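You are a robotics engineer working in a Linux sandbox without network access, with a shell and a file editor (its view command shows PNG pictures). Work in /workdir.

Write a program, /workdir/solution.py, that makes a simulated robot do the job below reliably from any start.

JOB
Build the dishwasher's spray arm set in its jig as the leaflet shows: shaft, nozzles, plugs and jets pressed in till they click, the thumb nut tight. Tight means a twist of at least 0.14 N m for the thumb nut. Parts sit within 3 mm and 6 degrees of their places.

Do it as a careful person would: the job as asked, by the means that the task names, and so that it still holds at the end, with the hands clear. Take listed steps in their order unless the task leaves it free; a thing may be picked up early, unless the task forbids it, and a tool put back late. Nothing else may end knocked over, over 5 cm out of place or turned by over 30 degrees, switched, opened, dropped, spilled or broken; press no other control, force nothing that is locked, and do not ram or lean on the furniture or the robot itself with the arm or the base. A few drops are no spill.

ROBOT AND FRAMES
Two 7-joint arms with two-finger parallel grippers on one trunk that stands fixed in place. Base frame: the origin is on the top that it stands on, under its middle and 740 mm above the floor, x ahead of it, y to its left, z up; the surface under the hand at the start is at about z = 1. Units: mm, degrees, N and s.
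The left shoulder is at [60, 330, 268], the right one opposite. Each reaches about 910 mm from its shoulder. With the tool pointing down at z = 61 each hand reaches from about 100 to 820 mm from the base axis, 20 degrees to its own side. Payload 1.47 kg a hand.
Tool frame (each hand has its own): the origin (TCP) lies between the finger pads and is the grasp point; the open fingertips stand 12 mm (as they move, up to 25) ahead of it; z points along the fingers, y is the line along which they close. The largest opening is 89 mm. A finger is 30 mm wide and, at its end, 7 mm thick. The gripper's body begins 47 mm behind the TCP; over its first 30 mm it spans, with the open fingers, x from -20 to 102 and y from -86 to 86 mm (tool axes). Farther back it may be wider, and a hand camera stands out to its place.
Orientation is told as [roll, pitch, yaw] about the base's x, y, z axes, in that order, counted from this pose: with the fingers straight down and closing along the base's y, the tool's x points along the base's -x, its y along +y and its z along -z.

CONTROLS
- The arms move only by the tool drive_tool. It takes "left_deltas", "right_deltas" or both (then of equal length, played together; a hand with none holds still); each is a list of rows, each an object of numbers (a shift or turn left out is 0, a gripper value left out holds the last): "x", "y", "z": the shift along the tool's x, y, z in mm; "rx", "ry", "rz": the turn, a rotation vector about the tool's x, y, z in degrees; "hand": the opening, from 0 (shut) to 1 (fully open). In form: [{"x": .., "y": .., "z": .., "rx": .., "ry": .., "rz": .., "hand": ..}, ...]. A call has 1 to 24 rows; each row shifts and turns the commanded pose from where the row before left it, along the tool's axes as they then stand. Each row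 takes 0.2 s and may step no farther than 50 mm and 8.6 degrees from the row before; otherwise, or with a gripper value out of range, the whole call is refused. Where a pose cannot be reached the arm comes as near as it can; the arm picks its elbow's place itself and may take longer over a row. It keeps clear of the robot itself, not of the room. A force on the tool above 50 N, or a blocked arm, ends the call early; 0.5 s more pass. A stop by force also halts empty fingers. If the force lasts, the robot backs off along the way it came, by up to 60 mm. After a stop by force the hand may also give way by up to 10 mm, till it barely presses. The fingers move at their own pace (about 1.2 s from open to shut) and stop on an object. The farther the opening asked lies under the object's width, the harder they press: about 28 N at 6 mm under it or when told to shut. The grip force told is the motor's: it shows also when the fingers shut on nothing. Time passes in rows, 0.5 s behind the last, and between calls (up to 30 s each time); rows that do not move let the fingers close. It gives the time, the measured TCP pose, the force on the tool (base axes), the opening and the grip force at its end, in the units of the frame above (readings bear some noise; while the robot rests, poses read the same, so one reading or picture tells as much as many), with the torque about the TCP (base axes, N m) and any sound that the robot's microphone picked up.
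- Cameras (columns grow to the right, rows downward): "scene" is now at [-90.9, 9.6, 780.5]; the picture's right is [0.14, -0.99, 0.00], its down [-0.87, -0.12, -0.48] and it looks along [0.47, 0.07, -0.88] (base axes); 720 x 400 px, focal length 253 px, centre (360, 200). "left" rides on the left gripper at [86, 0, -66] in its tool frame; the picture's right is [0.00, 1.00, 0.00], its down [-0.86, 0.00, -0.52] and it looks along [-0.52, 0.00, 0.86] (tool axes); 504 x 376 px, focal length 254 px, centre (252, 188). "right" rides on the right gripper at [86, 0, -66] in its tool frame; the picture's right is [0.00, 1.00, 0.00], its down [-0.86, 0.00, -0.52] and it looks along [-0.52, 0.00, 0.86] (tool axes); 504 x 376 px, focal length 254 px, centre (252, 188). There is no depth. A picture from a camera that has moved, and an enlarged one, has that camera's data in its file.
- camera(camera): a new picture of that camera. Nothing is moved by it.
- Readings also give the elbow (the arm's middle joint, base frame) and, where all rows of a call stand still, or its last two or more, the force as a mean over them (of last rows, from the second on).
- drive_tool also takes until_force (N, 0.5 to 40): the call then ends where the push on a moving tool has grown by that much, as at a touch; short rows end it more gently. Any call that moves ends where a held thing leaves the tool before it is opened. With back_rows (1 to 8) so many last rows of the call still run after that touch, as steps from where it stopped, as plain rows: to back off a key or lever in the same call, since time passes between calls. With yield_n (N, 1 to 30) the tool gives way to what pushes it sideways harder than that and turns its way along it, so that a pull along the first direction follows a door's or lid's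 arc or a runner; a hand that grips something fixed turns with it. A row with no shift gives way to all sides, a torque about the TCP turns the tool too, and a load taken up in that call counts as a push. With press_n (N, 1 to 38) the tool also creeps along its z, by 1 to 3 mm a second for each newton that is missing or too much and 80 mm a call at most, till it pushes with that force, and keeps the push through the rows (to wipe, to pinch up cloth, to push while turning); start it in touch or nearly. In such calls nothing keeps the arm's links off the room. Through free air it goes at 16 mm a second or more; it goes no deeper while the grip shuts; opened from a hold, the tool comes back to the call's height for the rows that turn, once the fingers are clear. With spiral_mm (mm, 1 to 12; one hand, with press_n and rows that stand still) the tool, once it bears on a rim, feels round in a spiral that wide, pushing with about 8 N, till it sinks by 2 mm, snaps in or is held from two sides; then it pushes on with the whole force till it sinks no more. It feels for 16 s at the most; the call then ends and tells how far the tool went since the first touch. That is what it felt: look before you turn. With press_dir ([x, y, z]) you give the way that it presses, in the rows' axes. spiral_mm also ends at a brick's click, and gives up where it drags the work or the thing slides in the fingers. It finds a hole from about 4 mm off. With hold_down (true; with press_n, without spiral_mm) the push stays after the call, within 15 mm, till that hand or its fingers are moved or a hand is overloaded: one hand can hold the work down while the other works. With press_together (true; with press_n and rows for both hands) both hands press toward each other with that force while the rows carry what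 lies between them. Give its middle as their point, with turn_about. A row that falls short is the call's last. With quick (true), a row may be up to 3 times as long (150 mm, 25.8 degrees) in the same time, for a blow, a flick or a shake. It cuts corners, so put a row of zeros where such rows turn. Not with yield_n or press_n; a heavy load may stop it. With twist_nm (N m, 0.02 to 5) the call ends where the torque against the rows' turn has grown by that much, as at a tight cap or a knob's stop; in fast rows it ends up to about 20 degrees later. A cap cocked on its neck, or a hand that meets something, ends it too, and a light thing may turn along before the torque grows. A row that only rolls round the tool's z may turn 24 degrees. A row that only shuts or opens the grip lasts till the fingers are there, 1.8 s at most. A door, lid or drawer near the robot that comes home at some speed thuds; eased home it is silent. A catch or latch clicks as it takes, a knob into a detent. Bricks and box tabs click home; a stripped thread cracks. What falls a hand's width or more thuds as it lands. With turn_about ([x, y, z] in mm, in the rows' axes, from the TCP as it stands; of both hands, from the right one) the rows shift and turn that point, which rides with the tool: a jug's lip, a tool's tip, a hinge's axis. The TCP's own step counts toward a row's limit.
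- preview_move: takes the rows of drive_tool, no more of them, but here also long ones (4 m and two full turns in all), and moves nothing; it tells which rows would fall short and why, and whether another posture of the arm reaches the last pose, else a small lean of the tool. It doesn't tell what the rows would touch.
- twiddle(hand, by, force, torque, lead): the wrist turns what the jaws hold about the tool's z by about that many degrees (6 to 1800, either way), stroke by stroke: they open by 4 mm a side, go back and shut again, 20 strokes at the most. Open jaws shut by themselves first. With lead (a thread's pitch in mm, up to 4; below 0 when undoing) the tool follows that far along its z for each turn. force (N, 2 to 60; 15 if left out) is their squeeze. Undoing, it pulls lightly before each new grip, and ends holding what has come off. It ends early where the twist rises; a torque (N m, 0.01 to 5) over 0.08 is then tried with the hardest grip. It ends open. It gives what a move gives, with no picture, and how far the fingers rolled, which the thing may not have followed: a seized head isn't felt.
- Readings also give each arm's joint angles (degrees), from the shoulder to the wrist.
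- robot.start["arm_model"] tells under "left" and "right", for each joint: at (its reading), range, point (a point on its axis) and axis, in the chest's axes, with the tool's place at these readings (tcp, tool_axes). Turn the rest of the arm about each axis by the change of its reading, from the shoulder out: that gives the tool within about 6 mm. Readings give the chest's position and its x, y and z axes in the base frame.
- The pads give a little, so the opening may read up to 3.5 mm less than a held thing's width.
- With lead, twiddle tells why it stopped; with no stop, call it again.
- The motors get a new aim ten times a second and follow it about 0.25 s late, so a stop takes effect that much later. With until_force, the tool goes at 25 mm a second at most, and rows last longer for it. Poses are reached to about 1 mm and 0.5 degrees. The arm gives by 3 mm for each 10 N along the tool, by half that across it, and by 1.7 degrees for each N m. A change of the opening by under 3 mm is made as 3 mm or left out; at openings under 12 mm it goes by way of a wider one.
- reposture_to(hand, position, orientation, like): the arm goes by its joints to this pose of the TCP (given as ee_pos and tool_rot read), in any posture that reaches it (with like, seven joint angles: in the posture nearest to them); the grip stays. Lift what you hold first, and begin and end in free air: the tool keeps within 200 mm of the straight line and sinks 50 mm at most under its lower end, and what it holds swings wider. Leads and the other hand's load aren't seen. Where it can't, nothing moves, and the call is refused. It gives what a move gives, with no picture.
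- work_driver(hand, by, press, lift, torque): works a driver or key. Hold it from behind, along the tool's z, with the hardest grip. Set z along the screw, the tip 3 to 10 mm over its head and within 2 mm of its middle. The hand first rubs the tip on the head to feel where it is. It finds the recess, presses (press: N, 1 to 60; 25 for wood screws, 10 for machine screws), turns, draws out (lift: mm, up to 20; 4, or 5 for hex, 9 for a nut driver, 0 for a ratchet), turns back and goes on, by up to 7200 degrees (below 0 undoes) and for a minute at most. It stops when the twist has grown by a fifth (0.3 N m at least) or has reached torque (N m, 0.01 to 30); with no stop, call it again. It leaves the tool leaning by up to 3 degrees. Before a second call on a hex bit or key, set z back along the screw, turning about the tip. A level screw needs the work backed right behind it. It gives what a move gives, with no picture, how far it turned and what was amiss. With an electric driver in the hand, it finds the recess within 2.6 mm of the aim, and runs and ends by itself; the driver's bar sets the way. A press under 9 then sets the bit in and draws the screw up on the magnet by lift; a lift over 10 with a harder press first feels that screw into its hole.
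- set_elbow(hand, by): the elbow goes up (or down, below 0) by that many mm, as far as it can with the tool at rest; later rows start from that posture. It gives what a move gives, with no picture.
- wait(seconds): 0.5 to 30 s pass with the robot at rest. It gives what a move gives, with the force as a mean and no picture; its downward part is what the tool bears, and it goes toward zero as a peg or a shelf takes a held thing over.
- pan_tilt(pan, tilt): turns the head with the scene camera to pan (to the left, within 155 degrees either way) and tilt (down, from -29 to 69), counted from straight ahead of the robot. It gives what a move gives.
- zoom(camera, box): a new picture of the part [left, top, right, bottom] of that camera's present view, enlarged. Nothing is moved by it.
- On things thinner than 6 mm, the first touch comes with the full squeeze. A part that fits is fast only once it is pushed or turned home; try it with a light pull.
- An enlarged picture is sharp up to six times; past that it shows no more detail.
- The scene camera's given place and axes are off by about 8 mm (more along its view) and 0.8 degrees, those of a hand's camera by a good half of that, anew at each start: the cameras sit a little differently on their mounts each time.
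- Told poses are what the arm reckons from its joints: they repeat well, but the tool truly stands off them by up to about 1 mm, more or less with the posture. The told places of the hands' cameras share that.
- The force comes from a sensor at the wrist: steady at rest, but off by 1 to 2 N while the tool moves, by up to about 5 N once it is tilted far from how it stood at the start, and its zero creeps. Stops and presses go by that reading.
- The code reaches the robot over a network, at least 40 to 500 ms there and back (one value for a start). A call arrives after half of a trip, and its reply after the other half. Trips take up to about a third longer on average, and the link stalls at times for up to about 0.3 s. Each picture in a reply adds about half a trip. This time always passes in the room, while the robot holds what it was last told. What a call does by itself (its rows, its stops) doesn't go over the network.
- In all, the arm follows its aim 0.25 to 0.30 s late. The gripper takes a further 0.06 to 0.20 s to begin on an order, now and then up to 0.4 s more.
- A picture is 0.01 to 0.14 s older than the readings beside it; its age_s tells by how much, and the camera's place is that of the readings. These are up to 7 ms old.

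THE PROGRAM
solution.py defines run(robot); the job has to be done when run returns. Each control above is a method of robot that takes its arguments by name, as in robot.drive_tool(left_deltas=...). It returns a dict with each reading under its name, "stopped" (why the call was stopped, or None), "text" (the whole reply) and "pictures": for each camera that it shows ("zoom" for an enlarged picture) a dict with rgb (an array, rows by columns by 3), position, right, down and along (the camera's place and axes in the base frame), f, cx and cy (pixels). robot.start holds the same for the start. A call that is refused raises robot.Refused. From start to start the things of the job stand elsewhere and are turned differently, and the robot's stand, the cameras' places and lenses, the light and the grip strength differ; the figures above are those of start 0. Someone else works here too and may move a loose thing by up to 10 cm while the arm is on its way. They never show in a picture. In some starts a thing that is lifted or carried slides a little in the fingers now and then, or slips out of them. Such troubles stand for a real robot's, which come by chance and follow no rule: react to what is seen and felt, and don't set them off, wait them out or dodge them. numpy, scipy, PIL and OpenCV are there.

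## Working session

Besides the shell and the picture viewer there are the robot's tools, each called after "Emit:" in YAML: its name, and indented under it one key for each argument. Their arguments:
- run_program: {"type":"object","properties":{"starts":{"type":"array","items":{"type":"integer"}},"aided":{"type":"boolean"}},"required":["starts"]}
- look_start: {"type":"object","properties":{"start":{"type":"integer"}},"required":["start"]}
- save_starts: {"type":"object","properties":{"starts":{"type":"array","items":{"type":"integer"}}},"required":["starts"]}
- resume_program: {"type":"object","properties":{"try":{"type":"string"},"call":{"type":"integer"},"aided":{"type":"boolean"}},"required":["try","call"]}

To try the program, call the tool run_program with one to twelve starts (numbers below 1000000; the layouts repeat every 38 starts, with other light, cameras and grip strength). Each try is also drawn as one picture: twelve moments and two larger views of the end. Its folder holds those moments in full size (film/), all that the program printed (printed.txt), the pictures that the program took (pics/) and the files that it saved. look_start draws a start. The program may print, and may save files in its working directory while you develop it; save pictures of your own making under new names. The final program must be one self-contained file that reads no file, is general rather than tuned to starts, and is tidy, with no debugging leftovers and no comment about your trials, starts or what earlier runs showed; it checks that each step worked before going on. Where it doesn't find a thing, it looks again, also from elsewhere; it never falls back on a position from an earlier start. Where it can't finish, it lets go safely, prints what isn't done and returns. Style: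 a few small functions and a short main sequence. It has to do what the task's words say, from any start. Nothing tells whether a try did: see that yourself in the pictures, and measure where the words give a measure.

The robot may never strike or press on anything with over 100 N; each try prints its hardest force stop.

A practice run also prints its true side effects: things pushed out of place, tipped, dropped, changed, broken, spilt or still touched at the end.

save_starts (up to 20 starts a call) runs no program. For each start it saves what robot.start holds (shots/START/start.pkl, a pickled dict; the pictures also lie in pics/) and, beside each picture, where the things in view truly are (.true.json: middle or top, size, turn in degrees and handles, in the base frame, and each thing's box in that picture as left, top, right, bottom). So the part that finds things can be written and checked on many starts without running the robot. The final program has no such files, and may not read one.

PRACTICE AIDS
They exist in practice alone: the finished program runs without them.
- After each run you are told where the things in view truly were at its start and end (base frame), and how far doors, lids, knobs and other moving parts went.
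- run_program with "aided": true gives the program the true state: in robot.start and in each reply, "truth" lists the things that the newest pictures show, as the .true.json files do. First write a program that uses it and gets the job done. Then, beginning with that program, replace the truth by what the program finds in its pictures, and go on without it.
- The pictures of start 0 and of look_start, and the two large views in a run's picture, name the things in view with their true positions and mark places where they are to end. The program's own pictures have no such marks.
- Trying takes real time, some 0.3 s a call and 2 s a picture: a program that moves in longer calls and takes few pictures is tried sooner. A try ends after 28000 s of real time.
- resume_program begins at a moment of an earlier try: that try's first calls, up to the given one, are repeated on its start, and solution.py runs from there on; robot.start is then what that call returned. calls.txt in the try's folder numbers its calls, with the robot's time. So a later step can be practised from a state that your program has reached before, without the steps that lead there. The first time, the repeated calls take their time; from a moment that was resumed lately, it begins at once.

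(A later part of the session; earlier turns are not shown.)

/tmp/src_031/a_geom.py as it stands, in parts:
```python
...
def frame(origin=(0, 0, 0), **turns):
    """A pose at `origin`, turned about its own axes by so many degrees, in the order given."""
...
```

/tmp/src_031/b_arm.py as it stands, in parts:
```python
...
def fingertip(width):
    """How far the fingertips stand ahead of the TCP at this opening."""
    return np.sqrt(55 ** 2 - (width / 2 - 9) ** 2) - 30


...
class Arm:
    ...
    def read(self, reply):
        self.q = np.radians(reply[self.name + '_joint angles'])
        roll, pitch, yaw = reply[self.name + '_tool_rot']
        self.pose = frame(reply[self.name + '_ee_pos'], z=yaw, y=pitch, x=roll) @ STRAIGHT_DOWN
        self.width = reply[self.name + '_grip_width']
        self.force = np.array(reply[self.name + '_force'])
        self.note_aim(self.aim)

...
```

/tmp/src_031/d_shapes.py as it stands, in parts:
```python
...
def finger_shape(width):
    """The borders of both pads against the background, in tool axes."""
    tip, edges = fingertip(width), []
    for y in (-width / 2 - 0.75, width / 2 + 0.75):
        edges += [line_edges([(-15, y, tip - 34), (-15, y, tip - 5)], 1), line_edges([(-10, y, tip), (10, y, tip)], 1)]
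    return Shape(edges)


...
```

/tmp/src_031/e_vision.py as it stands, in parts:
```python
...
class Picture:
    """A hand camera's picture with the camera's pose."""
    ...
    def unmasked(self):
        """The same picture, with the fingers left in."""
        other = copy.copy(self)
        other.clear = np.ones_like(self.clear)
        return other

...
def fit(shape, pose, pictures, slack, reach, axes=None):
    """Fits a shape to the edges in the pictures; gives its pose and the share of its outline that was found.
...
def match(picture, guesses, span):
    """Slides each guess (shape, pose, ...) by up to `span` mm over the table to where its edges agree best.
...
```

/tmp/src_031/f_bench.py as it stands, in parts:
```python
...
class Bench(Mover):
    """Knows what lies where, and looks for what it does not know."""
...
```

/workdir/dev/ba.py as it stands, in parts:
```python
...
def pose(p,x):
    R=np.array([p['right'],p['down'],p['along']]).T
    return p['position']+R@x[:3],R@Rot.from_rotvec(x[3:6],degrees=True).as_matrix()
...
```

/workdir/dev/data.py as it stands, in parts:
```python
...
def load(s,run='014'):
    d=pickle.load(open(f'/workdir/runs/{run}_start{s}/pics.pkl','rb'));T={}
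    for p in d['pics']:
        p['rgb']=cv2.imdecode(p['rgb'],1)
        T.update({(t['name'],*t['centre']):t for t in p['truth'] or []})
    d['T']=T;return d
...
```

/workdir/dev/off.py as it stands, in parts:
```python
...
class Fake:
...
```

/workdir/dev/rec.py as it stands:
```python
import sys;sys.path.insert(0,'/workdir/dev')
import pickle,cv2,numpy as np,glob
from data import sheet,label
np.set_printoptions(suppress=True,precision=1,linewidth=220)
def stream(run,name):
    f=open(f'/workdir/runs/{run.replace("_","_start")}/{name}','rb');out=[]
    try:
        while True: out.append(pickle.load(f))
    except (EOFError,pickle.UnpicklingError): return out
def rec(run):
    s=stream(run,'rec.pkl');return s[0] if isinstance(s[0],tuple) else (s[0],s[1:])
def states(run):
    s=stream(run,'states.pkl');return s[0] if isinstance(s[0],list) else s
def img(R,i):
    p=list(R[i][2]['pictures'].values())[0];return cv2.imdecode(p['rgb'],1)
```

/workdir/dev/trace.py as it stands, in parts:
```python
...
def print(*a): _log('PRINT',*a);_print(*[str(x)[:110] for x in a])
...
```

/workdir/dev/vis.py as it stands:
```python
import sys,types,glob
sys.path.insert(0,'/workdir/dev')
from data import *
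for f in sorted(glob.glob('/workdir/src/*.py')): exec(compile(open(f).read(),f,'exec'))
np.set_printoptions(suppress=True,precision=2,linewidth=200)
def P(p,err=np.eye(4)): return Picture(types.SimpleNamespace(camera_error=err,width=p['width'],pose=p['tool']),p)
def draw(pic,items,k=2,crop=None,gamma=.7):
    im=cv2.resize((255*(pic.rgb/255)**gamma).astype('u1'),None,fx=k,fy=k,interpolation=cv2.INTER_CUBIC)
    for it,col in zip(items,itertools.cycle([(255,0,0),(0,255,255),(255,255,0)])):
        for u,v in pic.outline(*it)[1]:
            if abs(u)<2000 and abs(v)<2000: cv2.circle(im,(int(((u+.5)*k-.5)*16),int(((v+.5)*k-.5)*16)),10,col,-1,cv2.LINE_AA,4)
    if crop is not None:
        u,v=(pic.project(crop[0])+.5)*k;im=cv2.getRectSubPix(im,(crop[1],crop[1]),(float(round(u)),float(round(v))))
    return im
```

View /tmp/m.png

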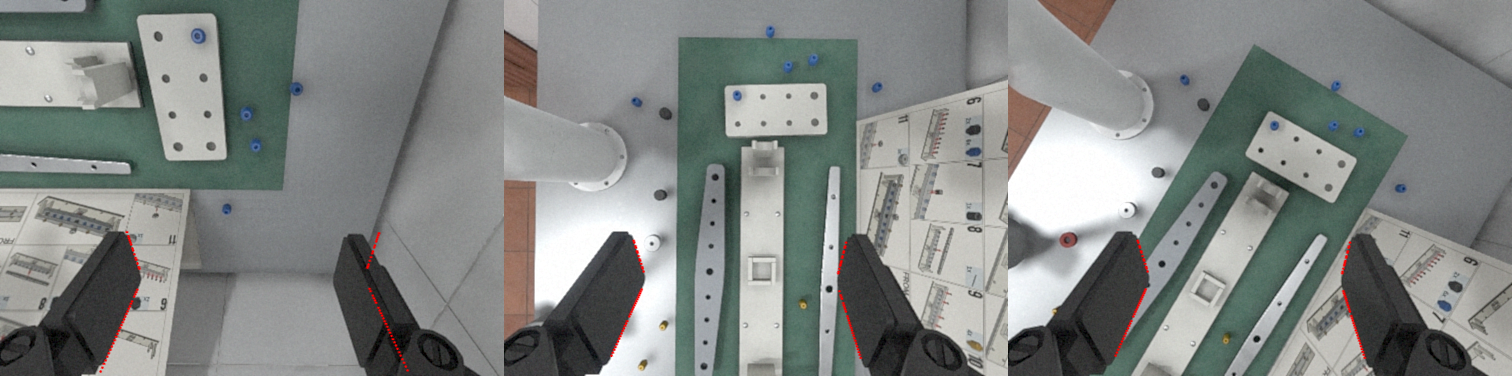

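```bash
cd /workdir && cat > /tmp/t1.py <<'EOF'
exec(open('/workdir/dev/off.py').read())
import json
for n in range(38):
    S=set()
    for f in glob.glob(f'/workdir/shots/{n}/**/*.true.json',recursive=True):
        T=json.load(open(f));T=T if isinstance(T,list) else T.get('things',T)
        for t in T:
            c=t.get('centre') or t.get('middle')
            if any(k in t['name'] for k in ('wash nozzle','rinse jet','flush plug','bush','seal','sleeve','nut')) and c[2]>15: S.add((t['name'],*c))
    if S: print(n,S)
st,R=rec('031_11');b=Bench(Fake(st));arm=b.arms[0];shots=[st['pictures']['left']]
picture = Picture(arm, shots[0]).unmasked()
pads, axes = finger_shape(arm.width), picture.tool @ frame((0, 0, fingertip(arm.width)))
axes[:3, :3] = picture.pose[:3, :3]
guesses = [(pads, frame(axes[:3, 2] * depth) @ picture.tool,depth) for depth in range(-20, 21, 2)]
print([(g[3],round(g[0],2),round(float(fit(pads, g[2], [picture], (9, 9, 9, 0, 0, 1.5), 2, axes)[1]),2)) for g in match(picture, guesses, 25)])
EOF
python3 /tmp/t1.py; grep "MOUNT\|STOCK\|PUTD\|SEARCH" runs/031_start14/log.txt | sed 's/  */ /g' | cut -d' ' -f2,4- | tr '\n' ';' | cut -c1-1500; echo; grep scan runs/031_start14/log.txt | sed 's/  */ /g' | cut -c1-200; echo; grep -B7 -A3 "no free way\|find its way" runs/031_start10/log.txt | grep -v "drive" | sed 's/  */ /g' | cut -c1-200
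```

```text
11 {('wash nozzle', 323.0, 439.0, 21.0)}
[(14, 0.58, 0.54), (18, 0.58, 0.58), (16, 0.58, 0.51), (20, 0.57, 0.47), (-10, 0.56, 0.58), (12, 0.56, 0.38), (-12, 0.56, 0.58), (-6, 0.55, 0.71), (-4, 0.54, 0.71), (-2, 0.54, 0.73), (6, 0.53, 0.38), (4, 0.52, 0.42), (8, 0.52, 0.45), (-8, 0.52, 0.41), (10, 0.52, 0.51), (2, 0.51, 0.6), (0, 0.49, 0.46), (-14, 0.46, 0.41), (-16, 0.4, 0.55), (-20, 0.37, 0.42), (-18, 0.36, 0.39)]
5 STOCK;133 MOUNT shaft (0.0, 0.0, 14.0);157 MOUNT seal ring (0.0, 0.0, 20.0);183 MOUNT bush (0.0, 0.0, 28.0);208 MOUNT wash arm (0.0, 0.0, 38.0);230 MOUNT plug (0.0, -167.0, 12.0);258 MOUNT plug (0.0, 167.0, 12.0);288 SEARCH [369.8 -19.6 14. ] plug;290 SEARCH [369.6 80.4 14. ] plug;293 SEARCH [ 370. -119.6 14. ] plug;295 SEARCH [369.4 180.4 14. ] plug;298 SEARCH [331.2 350.8 18. ] plug;300 SEARCH [431.2 350.4 18. ] plug;303 SEARCH [ 330.5 -365.9 18. ] plug;305 SEARCH [ 430.5 -366.3 18. ] plug;307 SEARCH [489.9 -16.2 18. ] plug;309 SEARCH [501.3 83.1 18. ] plug;311 SEARCH [ 478.6 -115.6 18. ] plug;314 SEARCH [512.6 182.5 18. ] plug;316 SEARCH [369.8 -19.6 72. ] plug;318 SEARCH [369.6 80.4 72. ] plug;320 SEARCH [ 370. -119.6 72. ] plug;322 SEARCH [369.4 180.4 72. ] plug;332 STOCK;413 MOUNT nozzle (0.0, -45.0, 12.0);455 MOUNT nozzle (0.0, 45.0, 12.0);483 MOUNT nozzle (0.0, -85.0, 12.0);510 MOUNT nozzle (0.0, 85.0, 12.0);519 PUTDOWN left nozzle 12;553 MOUNT nozzle (0.0, -125.0, 12.0);580 MOUNT nozzle (0.0, 125.0, 12.0);607 MOUNT sleeve (0.0, 0.0, 58.0);634 MOUNT rinse arm (0.0, 0.0, 82.0);655 MOUNT jet (0.0, -75.0, 8.0);683 MOUNT jet (0.0, -165.0, 8.0);714 MOUNT jet (0.0, 75.0, 8.0);742 MOUNT jet (0.0, 165.0, 8.0);772 MOUNT bush (0.0, 0.0, 98.0);795 MOUNT thumb nut (0.0, 0.0, 108.0);

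 21 12.3 scan left [395. 454. 238.] pics 15 nozzle holder[381 351 18]t0 nozzle[296 468 11]t0 nozzle[299 504 11]t0 nozzle[330 280 13]t0 nozzle[506 340 13]t0 nozzle[434 133 13]t0 nozzle[603 274 11]t0
 37 45.1 scan left [ 190. -129. 238.] pics 15 jet holder[ 380 -366 18]t0 bush[ 259 -159 7]t0 seal ring[ 198 -180 4]t0 bush[ 120 -100 5]t0 nozzle[ 329 -247 13]t180 jet[ 156 -202 10]t0 jet[ 382 -274 12]
 43 75.5 scan left [184. 213. 238.] pics 5 wash arm[192 182 22]t0
 49 94.8 scan right [ 551. -347. 239.] pics 4 shaft[ 557 -346 15]t1 jet[ 512 -305 12]t0
 56 110.9 scan left [149. 493. 238.] pics 5
 62 125.4 scan left [431. 14. 238.] pics 4 rinse arm[496 33 18]t0
 69 138.9 scan right [ 150. -441. 238.] pics 5
 74 153.1 scan left [631. 313. 239.] pics 3
 89 161.8 scan left [191. 453. 196.] pics 13 plug[280 154 13]t0 sleeve[ 317 -224 14]t0 bush[ 255 -143 7]t0
 98 189.3 scan right [ 64. -87. 238.] pics 7
 105 204.8 scan left [491. 493. 238.] pics 5
 109 214.9 scan left [ 509. -254. 238.] pics 2
 116 222.1 scan left [150. -73. 238.] pics 5
 123 233.3 scan left [184. 473. 239.] pics 5
 129 242.6 scan left [151. 154. 239.] pics 5
 133 256.4 scan right [ 189. -407. 238.] pics 2
 262 485.1 scan right [210. 98. 238.] pics 2
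 264 489.4 scan right [472. 32. 238.] pics 1
 269 495.1 scan right [ 610. -440. 238.] pics 3
 278 507.0 scan left [631. 352. 238.] pics 7
 286 521.2 scan left [ 405. -206. 239.] pics 6
 332 596.5 scan left [330. 505. 240.] pics 8
 343 611.4 scan left [ 190. -128. 238.] pics 9 bush[ 121 -100 5]t0 jet[ 156 -201 10]t0 jet[ 382 -274 12]t0 jet[ 452 -302 12]t0 thumb nut[ 501 -254 11]t0
 351 626.3 scan left [517. 452. 238.] pics 7 nozzle[506 339 13]t0 nozzle[602 273 11]t0
 354 637.9 scan left [204. 213. 238.] pics 2 nozzle[329 278 13]t0
 365 647.4 scan right [ 590. -308. 238.] pics 9 sleeve[ 322 -240 14]t0 jet[ 513 -304 12]t0
 373 668.4 scan left [209. 493. 238.] pics 6 nozzle[297 502 11]t0 plug[388 470 11]t60 nozzle[293 466 11]t0
 376 683.5 scan right [ 150. -441. 238.] pics 1
 380 687.7 scan right [451. -21. 238.] pics 3 nozzle[432 131 13]t0
 384 693.9 scan right [ 431. -228. 238.] pics 3

 260 441.9 SHOVE True [ 0 -1 4]106.8 [-1 -2 8]106.0 [-1 0 9]105.1 [-2 -1 13]104.0 [0 1 8]100.3 [-1 0 1]100.6
 262 444.2 MOUNT nozzle (0.0, 45.0, 12.0)
 269 458.9 refresh left True nozzle[145 163 11]t0 [ 1.5 -0.2 0. ]
 273 465.9 PRINT Setback: the left arm has no free way
 273 465.9 PUTDOWN left nozzle 0
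--
 298 520.4 HOLE True dabs 1 dz -0.6 sunk 1.3
 304 527.8 SHOVE True [1 1 2]106.9 [2 2 5]106.6 [0 0 9]106.2 [ 1 2 10]104.7 [3 4 6]101.2 [ 1 -1 -2]101.0
 306 530.2 MOUNT nozzle (0.0, -85.0, 12.0)
 309 535.6 PRINT Setback: the left arm has no free way
 314 544.8 refresh right True nozzle[342 320 13]t0 [ 0.6 -0.4 0. ]
 322 558.2 hold 0.65 [-0.2 0.2 0. ] r[-0.1 -0.6 -0. ] at [-0.3 0.2 35.4]
 323 558.2 locate True 0.85 0.85 [ 1.8 -1.7 -0. ] r[0. 0. 0.6] at [ 370.2 -155.2 64. ]
 324 559.7 home [ 370.1 -155.1 99.4] now [ 370.6 -154.9 117.3]
 347 596.4 HOLE False dabs 7 dz -0.2 sunk -1.5
 348 598.7 PRINT Setback: the nozzle did not find its way in
 348 598.7 PUTDOWN right nozzle 1
--
 435 735.0 SHOVE True [0 0 3]109.2 [ 1 -1 5]108.8 [ 2 -2 7]108.3 [ 1 -2 9]107.1 [ 1 -2 11]106.6 [ 2 -2 13]106.2 [ 3 -3 11]102.3 [-1 0 2]102.4
 437 737.4 MOUNT nozzle (0.0, 125.0, 12.0)
 443 744.2 scan left [169. 217. 238.] pics 4 nozzle[128 205 11]t0
 444 751.7 PRINT Setback: the left arm has no free way
 449 762.7 scan right [204. 174. 226.] pics 2 nozzle[131 205 11]t0
 455 776.5 refresh left True nozzle[130 206 11]t0 [-1.7 1.4 0. ]
```

```bash
cd /workdir && wc -l src/*.py && cat src/a_geom.py src/b_arm.py src/c_motion.py
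```

```text
  107 src/a_geom.py
  143 src/b_arm.py
  167 src/c_motion.py
  140 src/d_shapes.py
  266 src/e_vision.py
  242 src/f_bench.py
  189 src/g_job.py
  310 src/h_mount.py
 1564 total
"""Builds the dishwasher's spray arm set in its jig, in the order of the leaflet.

Lengths are in mm, poses are 4 x 4 matrices in the base frame, joint angles are in radians.
"""
import copy
import itertools
from dataclasses import dataclass

import cv2
import numpy as np
from scipy import ndimage
from scipy.spatial.transform import Rotation


class Failed(Exception):
    """A step did not work out."""


class Missing(Failed):
    """A part is nowhere to be seen."""


class NoWay(Failed):
    """An arm cannot get to where it should go."""


# ---------------------------------------------------------------- geometry

def frame(origin=(0, 0, 0), **turns):
    """A pose at `origin`, turned about its own axes by so many degrees, in the order given."""
    pose = np.eye(4)
    pose[:3, 3] = origin
    for axis, angle in turns.items():
        pose[:3, :3] = pose[:3, :3] @ cv2.Rodrigues(np.radians(angle) * np.eye(3)['xyz'.index(axis)])[0]
    return pose


def nudge(six):
    """The pose made of a shift and a rotation vector in degrees."""
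    pose = frame(six[:3])
    pose[:3, :3] = cv2.Rodrigues(np.radians(np.array(six[3:], float)))[0]
    return pose


def raised(pose, height):
    return frame((0, 0, height)) @ pose


def moved(pose, points):
    return np.asarray(points) @ pose[:3, :3].T + pose[:3, 3]


def heading(vector):
    return np.degrees(np.arctan2(vector[1], vector[0]))


def length(vectors):
    return np.linalg.norm(vectors, axis=-1)


def angle_between(a, b):
    return np.degrees(np.arctan2(length(np.cross(a[:3], b[:3])), np.dot(a[:3], b[:3])))


def tilt_of(pose):
    return angle_between(pose[:, 2], (0, 0, 1))


def difference(a, b):
    """How unlike two poses are: mm and degrees added up."""
    return length(a[:3, 3] - b[:3, 3]) + np.degrees(length(cv2.Rodrigues(a[:3, :3].T @ b[:3, :3])[0].ravel()))


inverse = np.linalg.inv


def block(pose, low, high, margin=0):
    """An obstacle: the box between two corners in the axes of `pose`, grown by a margin."""
    low, high = np.array(low, float), np.array(high, float)
    return inverse(pose @ frame((low + high) / 2)), (high - low) / 2, margin


def pillar(foot, radius, height):
    """The blocks that make up an upright cylinder."""
    return [block(frame(foot, z=turn), (-radius, -0.42 * radius, 0), (radius, 0.42 * radius, height)) for turn in (0, 45, 90, 135)]


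def distance_to(blocks, points):
    """Distance from each point to the nearest block, below zero inside one."""
    nearest = np.full(points.shape[:-1], np.inf)
    for to_local, half, margin in blocks:
        out = np.abs(moved(to_local, points)) - half
        nearest = np.minimum(nearest, length(np.maximum(out, 0)) + np.minimum(out.max(-1), 0) - margin)
    return nearest


def hidden(blocks, eye, points):
    """Which points lie in or behind a block, seen from the eye."""
    behind = np.zeros(np.shape(points)[:-1], bool)
    for to_local, half, margin in blocks:
        start = moved(to_local, eye)
        way = moved(to_local, points) - start + 1e-9
        a, b = (-half - margin - start) / way, (half + margin - start) / way
        behind |= np.maximum(np.minimum(a, b).max(-1), 0) < np.minimum(np.maximum(a, b).min(-1), 1)
    return behind


# ---------------------------------------------------------------- the arms

OPEN = 88.9
STRAIGHT_DOWN = frame(y=180)
PARKED = np.radians([0, -30, 0, 105, 0, 135, 0])


def fingertip(width):
    """How far the fingertips stand ahead of the TCP at this opening."""
    return np.sqrt(55 ** 2 - (width / 2 - 9) ** 2) - 30


def finger_balls(width):
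    """Balls (x, y, z, radius) in tool axes that fill the finger on the +y side."""
    rows = [(3.5, 3.5, 4, (-11.5, -4, 4, 11.5)), (6.5, 14, 7, (-9, 0, 9)), (8, 28, 10, (-8, 8)),
            (14, 45, 14, (-6, 6)), (22, 62, 20, (0,))]
    return np.array([(x, width / 2 + out, fingertip(width) - back, r) for out, back, r, xs in rows for x in xs])


def hand_balls(width):
    side = np.vstack([finger_balls(width), (0, 35 + 0.3 * width, -70, 25)])
    body = [(0, 0, -70, 23), (0, 0, -118, 56), (0, 0, -170, 46), (88, 0, -78, 30), (55, 0, -108, 30)]
    return np.vstack([side, side * (1, -1, 1, 1), body])


class Arm:
    """Kinematics and shape of one arm, with its last readings and what it carries."""

    def __init__(self, name, start):
        model = start['arm_model'][name]
        chest = frame(start['chest position'])
        chest[:3, :3] = np.transpose(start['chest axes'])
        tool = frame(model['tcp'])
        tool[:3, :3] = np.transpose(model['tool_axes'])
        self.name, self.model_tool, self.model_q = name, chest @ tool, np.radians(model['at'])
        self.low, self.high = np.radians(model['range']).T
        self.points = moved(chest, model['point'])
        self.axes = np.array(model['axis']) @ chest[:3, :3].T
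        self.axes /= length(self.axes)[:, None]
        self.base = self.points[0] * (1, 1, 0)
        self.held, self.hold, self.load = None, None, []
        self.camera_error = self.aim = np.eye(4)
        self.read(start)

    def read(self, reply):
        self.q = np.radians(reply[self.name + '_joint angles'])
        roll, pitch, yaw = reply[self.name + '_tool_rot']
        self.pose = frame(reply[self.name + '_ee_pos'], z=yaw, y=pitch, x=roll) @ STRAIGHT_DOWN
        self.width = reply[self.name + '_grip_width']
        self.force = np.array(reply[self.name + '_force'])
        self.note_aim(self.aim)

    def note_aim(self, pose):
        """Keeps the pose that the tool was told to take, from which the next rows count, unless it ended elsewhere."""
        self.aim = pose if difference(pose, self.pose) < 2 else self.pose

    def carry(self, part):
        """Notes the part, or None, as held: as it lay, but drawn to the middle and squared up by the pads."""
        self.held, self.load = part, []
        if part:
            pad = frame((0, 0, fingertip(self.width) - 5))
            hold = inverse(self.pose @ pad) @ part.pose
            square = np.degrees(np.cross(hold[:3, 2], hold[:3, 2] * (1, 0, 1)))
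            self.hold = pad @ nudge((0, 0, 0, *square)) @ hold
            self.hold[1, 3] = 0
            for low, high in part.kind.shape.bulk:
                grid = [np.linspace(a, b, int((b - a) / 40) + 2) for a, b in zip(low, high)]
                self.load += [(*moved(self.hold, point), 0) for point in itertools.product(*grid)]

    def links(self, q):
        """For each posture, how the base and the seven links have moved from the model's posture."""
        links = [np.tile(np.eye(4), (len(q), 1, 1))]
        for angle, axis, point in zip((q - self.model_q).T[..., None, None], self.axes, self.points):
            cross, step = np.cross(np.eye(3), axis), links[0].copy()
            step[:, :3, :3] += np.sin(angle) * cross + (1 - np.cos(angle)) * (cross @ cross)
            step[:, :3, 3] = point - step[:, :3, :3] @ point
            links.append(links[-1] @ step)
        return np.stack(links, 1)

    def tool(self, q):
        return self.links(q)[:, 7] @ self.model_tool

    def solve(self, goals, q, rounds=30):
        """Postures near `q` that put the tool at the goals, and which of them get there."""
        for _ in range(rounds):
            links = self.links(q)
            tool = links[:, 7] @ self.model_tool
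            axes = np.einsum('njab,jb->nja', links[:, :7, :3, :3], self.axes)
            points = np.einsum('njab,jb->nja', links[:, :7, :3, :3], self.points) + links[:, :7, :3, 3]
            turn = Rotation.from_matrix(goals[..., :3, :3] @ tool[:, :3, :3].transpose(0, 2, 1)).as_rotvec()
            error = np.hstack([(goals[..., :3, 3] - tool[:, :3, 3]) / 300, turn])
            jacobian = np.dstack([np.cross(axes, tool[:, None, :3, 3] - points) / 300, axes])
            normal = jacobian.transpose(0, 2, 1) @ jacobian + 1e-3 * np.eye(6)
            step = (jacobian @ np.linalg.solve(normal, error[..., None]))[..., 0]
            step /= np.maximum(1, np.abs(step).max(1, keepdims=True) / 0.4)
            q = np.clip(q + step, self.low + 0.07, self.high - 0.07)
        return q, length(error) < 1e-3

    def seeds(self, goal):
        """Starting guesses for `solve`: the present posture, elbow up or aside, wrist either way."""
        swing = heading(goal[:3, 3] - self.base) * np.sign(self.axes[0, 2])
        guesses = [(swing, 0, 0, 80, 0, 80, 0), (swing, -10, 0, 50, 160, -50, 0), (swing, -10, 0, 50, -160, -50, 0)]
        for side in (-1, 1):
            guesses += [(swing + 35 * side, 10, -40 * side, 70, 0, 70, 0),
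                        (swing + 30 * side, 0, 0, 60, 90 * side, 80, 0), (swing + 30 * side, 0, 0, 60, -90 * side, 80, 0)]
        return np.vstack([self.q, np.radians(guesses)])

    def may_take(self, q):
        """Which postures are open to the arm now: with a load, the wrist stays bent the same way."""
        return (q[:, 5] * self.q[5] > 0) | (self.held is None)

    def balls(self, q, width):
        """Balls that fill the arm in each posture: centres, radii and their rank from base to hand."""
        shoulder, _, upper, elbow, wrist = self.points[:5]
        bend = wrist + self.axes[4] * ((elbow - wrist) @ self.axes[4])
        inward = self.axes * np.sign(self.axes[0, 2])
        rows = [(0, 0, *self.base + (x, 0, z), r) for x, z, r in ((16, 71, 65), (0, 105, 76), (0, 140, 76), (0, 175, 76), (0, 210, 76))]
        rows += [(2, 1, *shoulder + u * (upper - shoulder) + side * inward[1], r) for u, side, r in
                 ((0, 0, 62), (0, 90, 52), (0.33, 90, 55), (0.38, 0, 60), (0.66, 0, 52), (0.9, 0, 58))]
        rows += [(3, 2, *elbow + side * inward[3], 55) for side in (-60, 0, 55)]
        rows += [(4, 3, *bend + u * (wrist - bend) + side * inward[3], r) for u, side, r in
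                 ((0.1, -60, 52), (0.15, 0, 55), (0.36, 0, 50), (0.55, 0, 46), (0.77, 0, 52))]
        rows += [(5, 4, *wrist + side * inward[5], r) for side, r in ((0, 50), (-50, 42))]
        rows += [(6, 5, *moved(self.model_tool, (0, 0, z)), 48) for z in (-250, -210)]
        rows += [(7, 6, *moved(self.model_tool, b[:3]), b[3]) for b in [*hand_balls(width), *self.load]]
        rows = np.array(rows)
        links = self.links(q)[:, rows[:, 0].astype(int), :3]
        return np.einsum('nmab,mb->nma', links[..., :3], rows[:, 2:5]) + links[..., 3], rows[:, 5], rows[:, 1]

    def clearance(self, q, width, blocks, other, other_q, with_load=False):
        """For each posture, the least gap to the blocks, to the arm itself and to the other arm."""
        if len(q) > 300:
            return np.hstack([self.clearance(half, width, blocks, other, other_q, with_load) for half in np.array_split(q, 2)])
        centres, radii, rank = self.balls(q, width)
        gaps = (distance_to(blocks, centres) - radii - 9 * (rank < 5))[:, (rank > 0) & ((radii > 0) | with_load)].min(1)
        a, b = np.nonzero(rank[:, None] - rank >= 3)
        radii = radii + (11 + 0.3 * radii) * (radii < 24)
        own = length(centres[:, a] - centres[:, b]) - radii[a] - radii[b] - 8 * (rank[b] > 0)
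        others, other_radii, other_rank = other.balls(other_q[None], other.width)
        between = length(centres[:, :, None] - others[0]) - radii[:, None] - other_radii - 27 * (other_rank > 0)
        return np.minimum.reduce([gaps, own.min(1), between.min((1, 2))])


# ---------------------------------------------------------------- moving

@dataclass
class Option:
    """One way to do a step: the tool poses it passes in turn, and what they need."""
    poses: list
    cost: float = 0
    arm: Arm = None
    q: np.ndarray = None


class Mover:
    """Plans and makes the moves of both arms among the obstacles that `blocks()` lists."""

    def __init__(self, robot):
        self.robot = robot
        self.arms = [Arm(name, robot.start) for name in ('left', 'right')]
        self.random = np.random.default_rng(0)
        self.whim = 0

    def blocks(self):
        raise NotImplementedError

    def other(self, arm):
        return self.arms[arm is self.arms[0]]

    def call(self, control, **arguments):
        reply = getattr(self.robot, control)(**arguments)
        for arm in self.arms:
            arm.read(reply)
        return reply

    def rank(self, options, width, arms=None, blocks=None, other_q=PARKED):
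        """The options that an arm can follow without touching anything, each with its posture, best first."""
        blocks, ranked = blocks or self.blocks(), []
        for arm in (arms or self.arms) if options else ():
            seeds = [arm.seeds(option.poses[0]) for option in options]
            index = np.repeat(np.arange(len(options)), len(seeds[0]))
            q, first, gap, strain = np.vstack(seeds), None, np.full(len(index), np.inf), np.zeros(len(index))
            for goals in np.array([option.poses for option in options]).transpose(1, 0, 2, 3):
                if not len(index):
                    break
                before = q
                q, good = arm.solve(goals[index], q, 30 if first is None else 8)
                if first is None:
                    first, good = q, good & arm.may_take(q)
                else:
                    good &= np.abs(q - before).max(1) < 0.9
                gap[good] = np.minimum(gap[good], arm.clearance(q[good], width, blocks, self.other(arm), other_q))
                spare = np.minimum(q - arm.low, arm.high - q).min(1)
                strain = np.maximum(strain, 4 * np.maximum(0, 0.35 - spare) + 4 * np.maximum(0, 0.3 - np.abs(q[:, 5])))
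                good &= gap > 0
                index, q, first, gap, strain = index[good], q[good], first[good], gap[good], strain[good]
            whim = self.whim * self.random.random(len(options))
            for i, q, gap, strain in zip(index, first, gap, strain):
                odd = 0.6 * abs(q[2]) + 0.4 * abs(q[4]) + whim[i]
                cost = options[i].cost + 0.4 * np.abs(q - arm.q).max() + odd + strain + 0.25 * max(0, 10 - gap)
                ranked.append(Option(options[i].poses, cost, arm, q))
        return sorted(ranked, key=lambda option: option.cost)

    def route(self, arm, goal):
        """Postures by which the arm gets to the goal posture, or None."""
        other = self.other(arm)
        blocks = self.blocks() + [block(np.eye(4), (-2000, -2000, -100), (2000, 2000, 25))]

        def gaps(q):
            return arm.clearance(q, arm.width, blocks, other, other.q, with_load=True)

        def free(a, b):
            steps = int(np.abs(b - a).max() / 0.04) + 3
            gap = gaps(np.linspace(a, b, steps))
            from_end = np.minimum(gap[0] + np.arange(steps), gap[-1] + np.arange(steps)[::-1])
            return np.all(gap >= np.minimum(15, from_end - 3))

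        def lifted(q):
            tool = arm.tool(q[None])[0]
            for height in (240, 190, 150):
                up, good = arm.solve(raised(tool, max(0, height - tool[2, 3])), q[None], 10)
                if good[0] and gaps(up)[0] > 10 and free(q, up[0]):
                    return up[0]
            return q

        if free(arm.q, goal):
            return [goal]
        a, b = lifted(arm.q), lifted(goal)
        spread = self.random.normal(size=(240, 7)) * np.linspace(0.1, 0.9, 240)[:, None]
        vias = (a + b) / 2 + self.random.random((240, 1)) * (PARKED - (a + b) / 2) + spread
        vias = np.clip(vias, arm.low + 0.1, arm.high - 0.1)
        vias = sorted(vias[(gaps(vias) > 25) & arm.may_take(vias)], key=lambda via: length(via - a) + length(via - b))
        for way in [[a], [b], [a, b]] + [[a, via, b] for via in vias]:
            way = [arm.q, *way, goal]
            if all(free(p, q) for p, q in zip(way, way[1:])):
                for i in range(len(way) - 2, 0, -1):
                    if free(way[i - 1], way[i + 1]):
                        del way[i]
                return way[1:]
        return None

    def swing(self, arm, q):
        """One straight move in the joints, split where the tool would stray far from a straight line."""
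        path = arm.tool(np.linspace(arm.q, q, 9))
        places = path[:, :3, 3]
        sag = min(places[0, 2], places[-1, 2]) - places[:, 2].min()
        if sag > 35 or length(places - np.linspace(places[0], places[-1], 9)).max() > 160:
            self.swing(arm, (arm.q + q) / 2)
            self.swing(arm, q)
        elif np.abs(q - arm.q).max() > 0.003:
            angles = Rotation.from_matrix((path[-1] @ STRAIGHT_DOWN)[:3, :3]).as_euler('xyz', degrees=True)
            try:
                reply = self.call('reposture_to', hand=arm.name, position=places[-1].tolist(),
                                  orientation=angles.tolist(), like=np.degrees(q).tolist())
            except self.robot.Refused as refusal:
                raise NoWay(f'a move was refused: {refusal}') from None
            arm.note_aim(path[-1])
            if reply['stopped']:
                raise Failed(f'a move was stopped: {reply["stopped"]}')

    def travel(self, arm, q):
        way = self.route(arm, q)
        if way is None:
            raise NoWay(f'the {arm.name} arm has no free way')
        for posture in way:
            self.swing(arm, posture)

    def park(self, arm):
        if np.abs(arm.q - PARKED).max() > 0.1:
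            self.travel(arm, PARKED)

    def begin(self, ranked, width=None):
        """Takes an arm to the first pose of the best option that it can get to."""
        reason, tried = 'no arm reaches there', []
        for option in ranked:
            if len(tried) < 10 and all(np.abs(option.q - q).max() > 0.4 for q in tried):
                try:
                    self.park(self.other(option.arm))
                    if width is not None:
                        self.grip(option.arm, width)
                    self.travel(option.arm, option.q)
                    return option
                except NoWay as failure:
                    reason = failure
                    tried.append(option.q)
        raise NoWay(reason)

    def drive(self, arm, goal, step=30, **feel):
        """A straight move of the tool, in rows of `step` mm; tells whether it was stopped."""
        start, arm.aim = arm.aim, goal
        turn = Rotation.from_matrix(start[:3, :3].T @ goal[:3, :3]).as_rotvec(degrees=True)
        shift = (goal - start)[:3, 3]
        count = min(24, int(max(length(shift) / step, length(turn) / 8)) + 1)
        rows = []
        for i in range(count):
            local = shift / count @ (start @ nudge((0, 0, 0, *turn * i / count)))[:3, :3]
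            rows.append(dict(zip(('x', 'y', 'z', 'rx', 'ry', 'rz'), map(float, (*local, *turn / count)))))
        stopped = self.play(arm, rows, **feel)['stopped']
        if stopped:
            arm.note_aim(frame(shift * ((arm.pose - goal)[:3, 3] @ shift) / (shift @ shift + 1e-9)) @ goal)
        return bool(stopped)

    def grip(self, arm, width):
        if abs(arm.width - width) > 1.5:
            self.play(arm, [{'hand': float(width / OPEN)}])

    def play(self, arm, rows, **feel):
        return self.call('drive_tool', **{arm.name + '_deltas': rows}, **feel)
```

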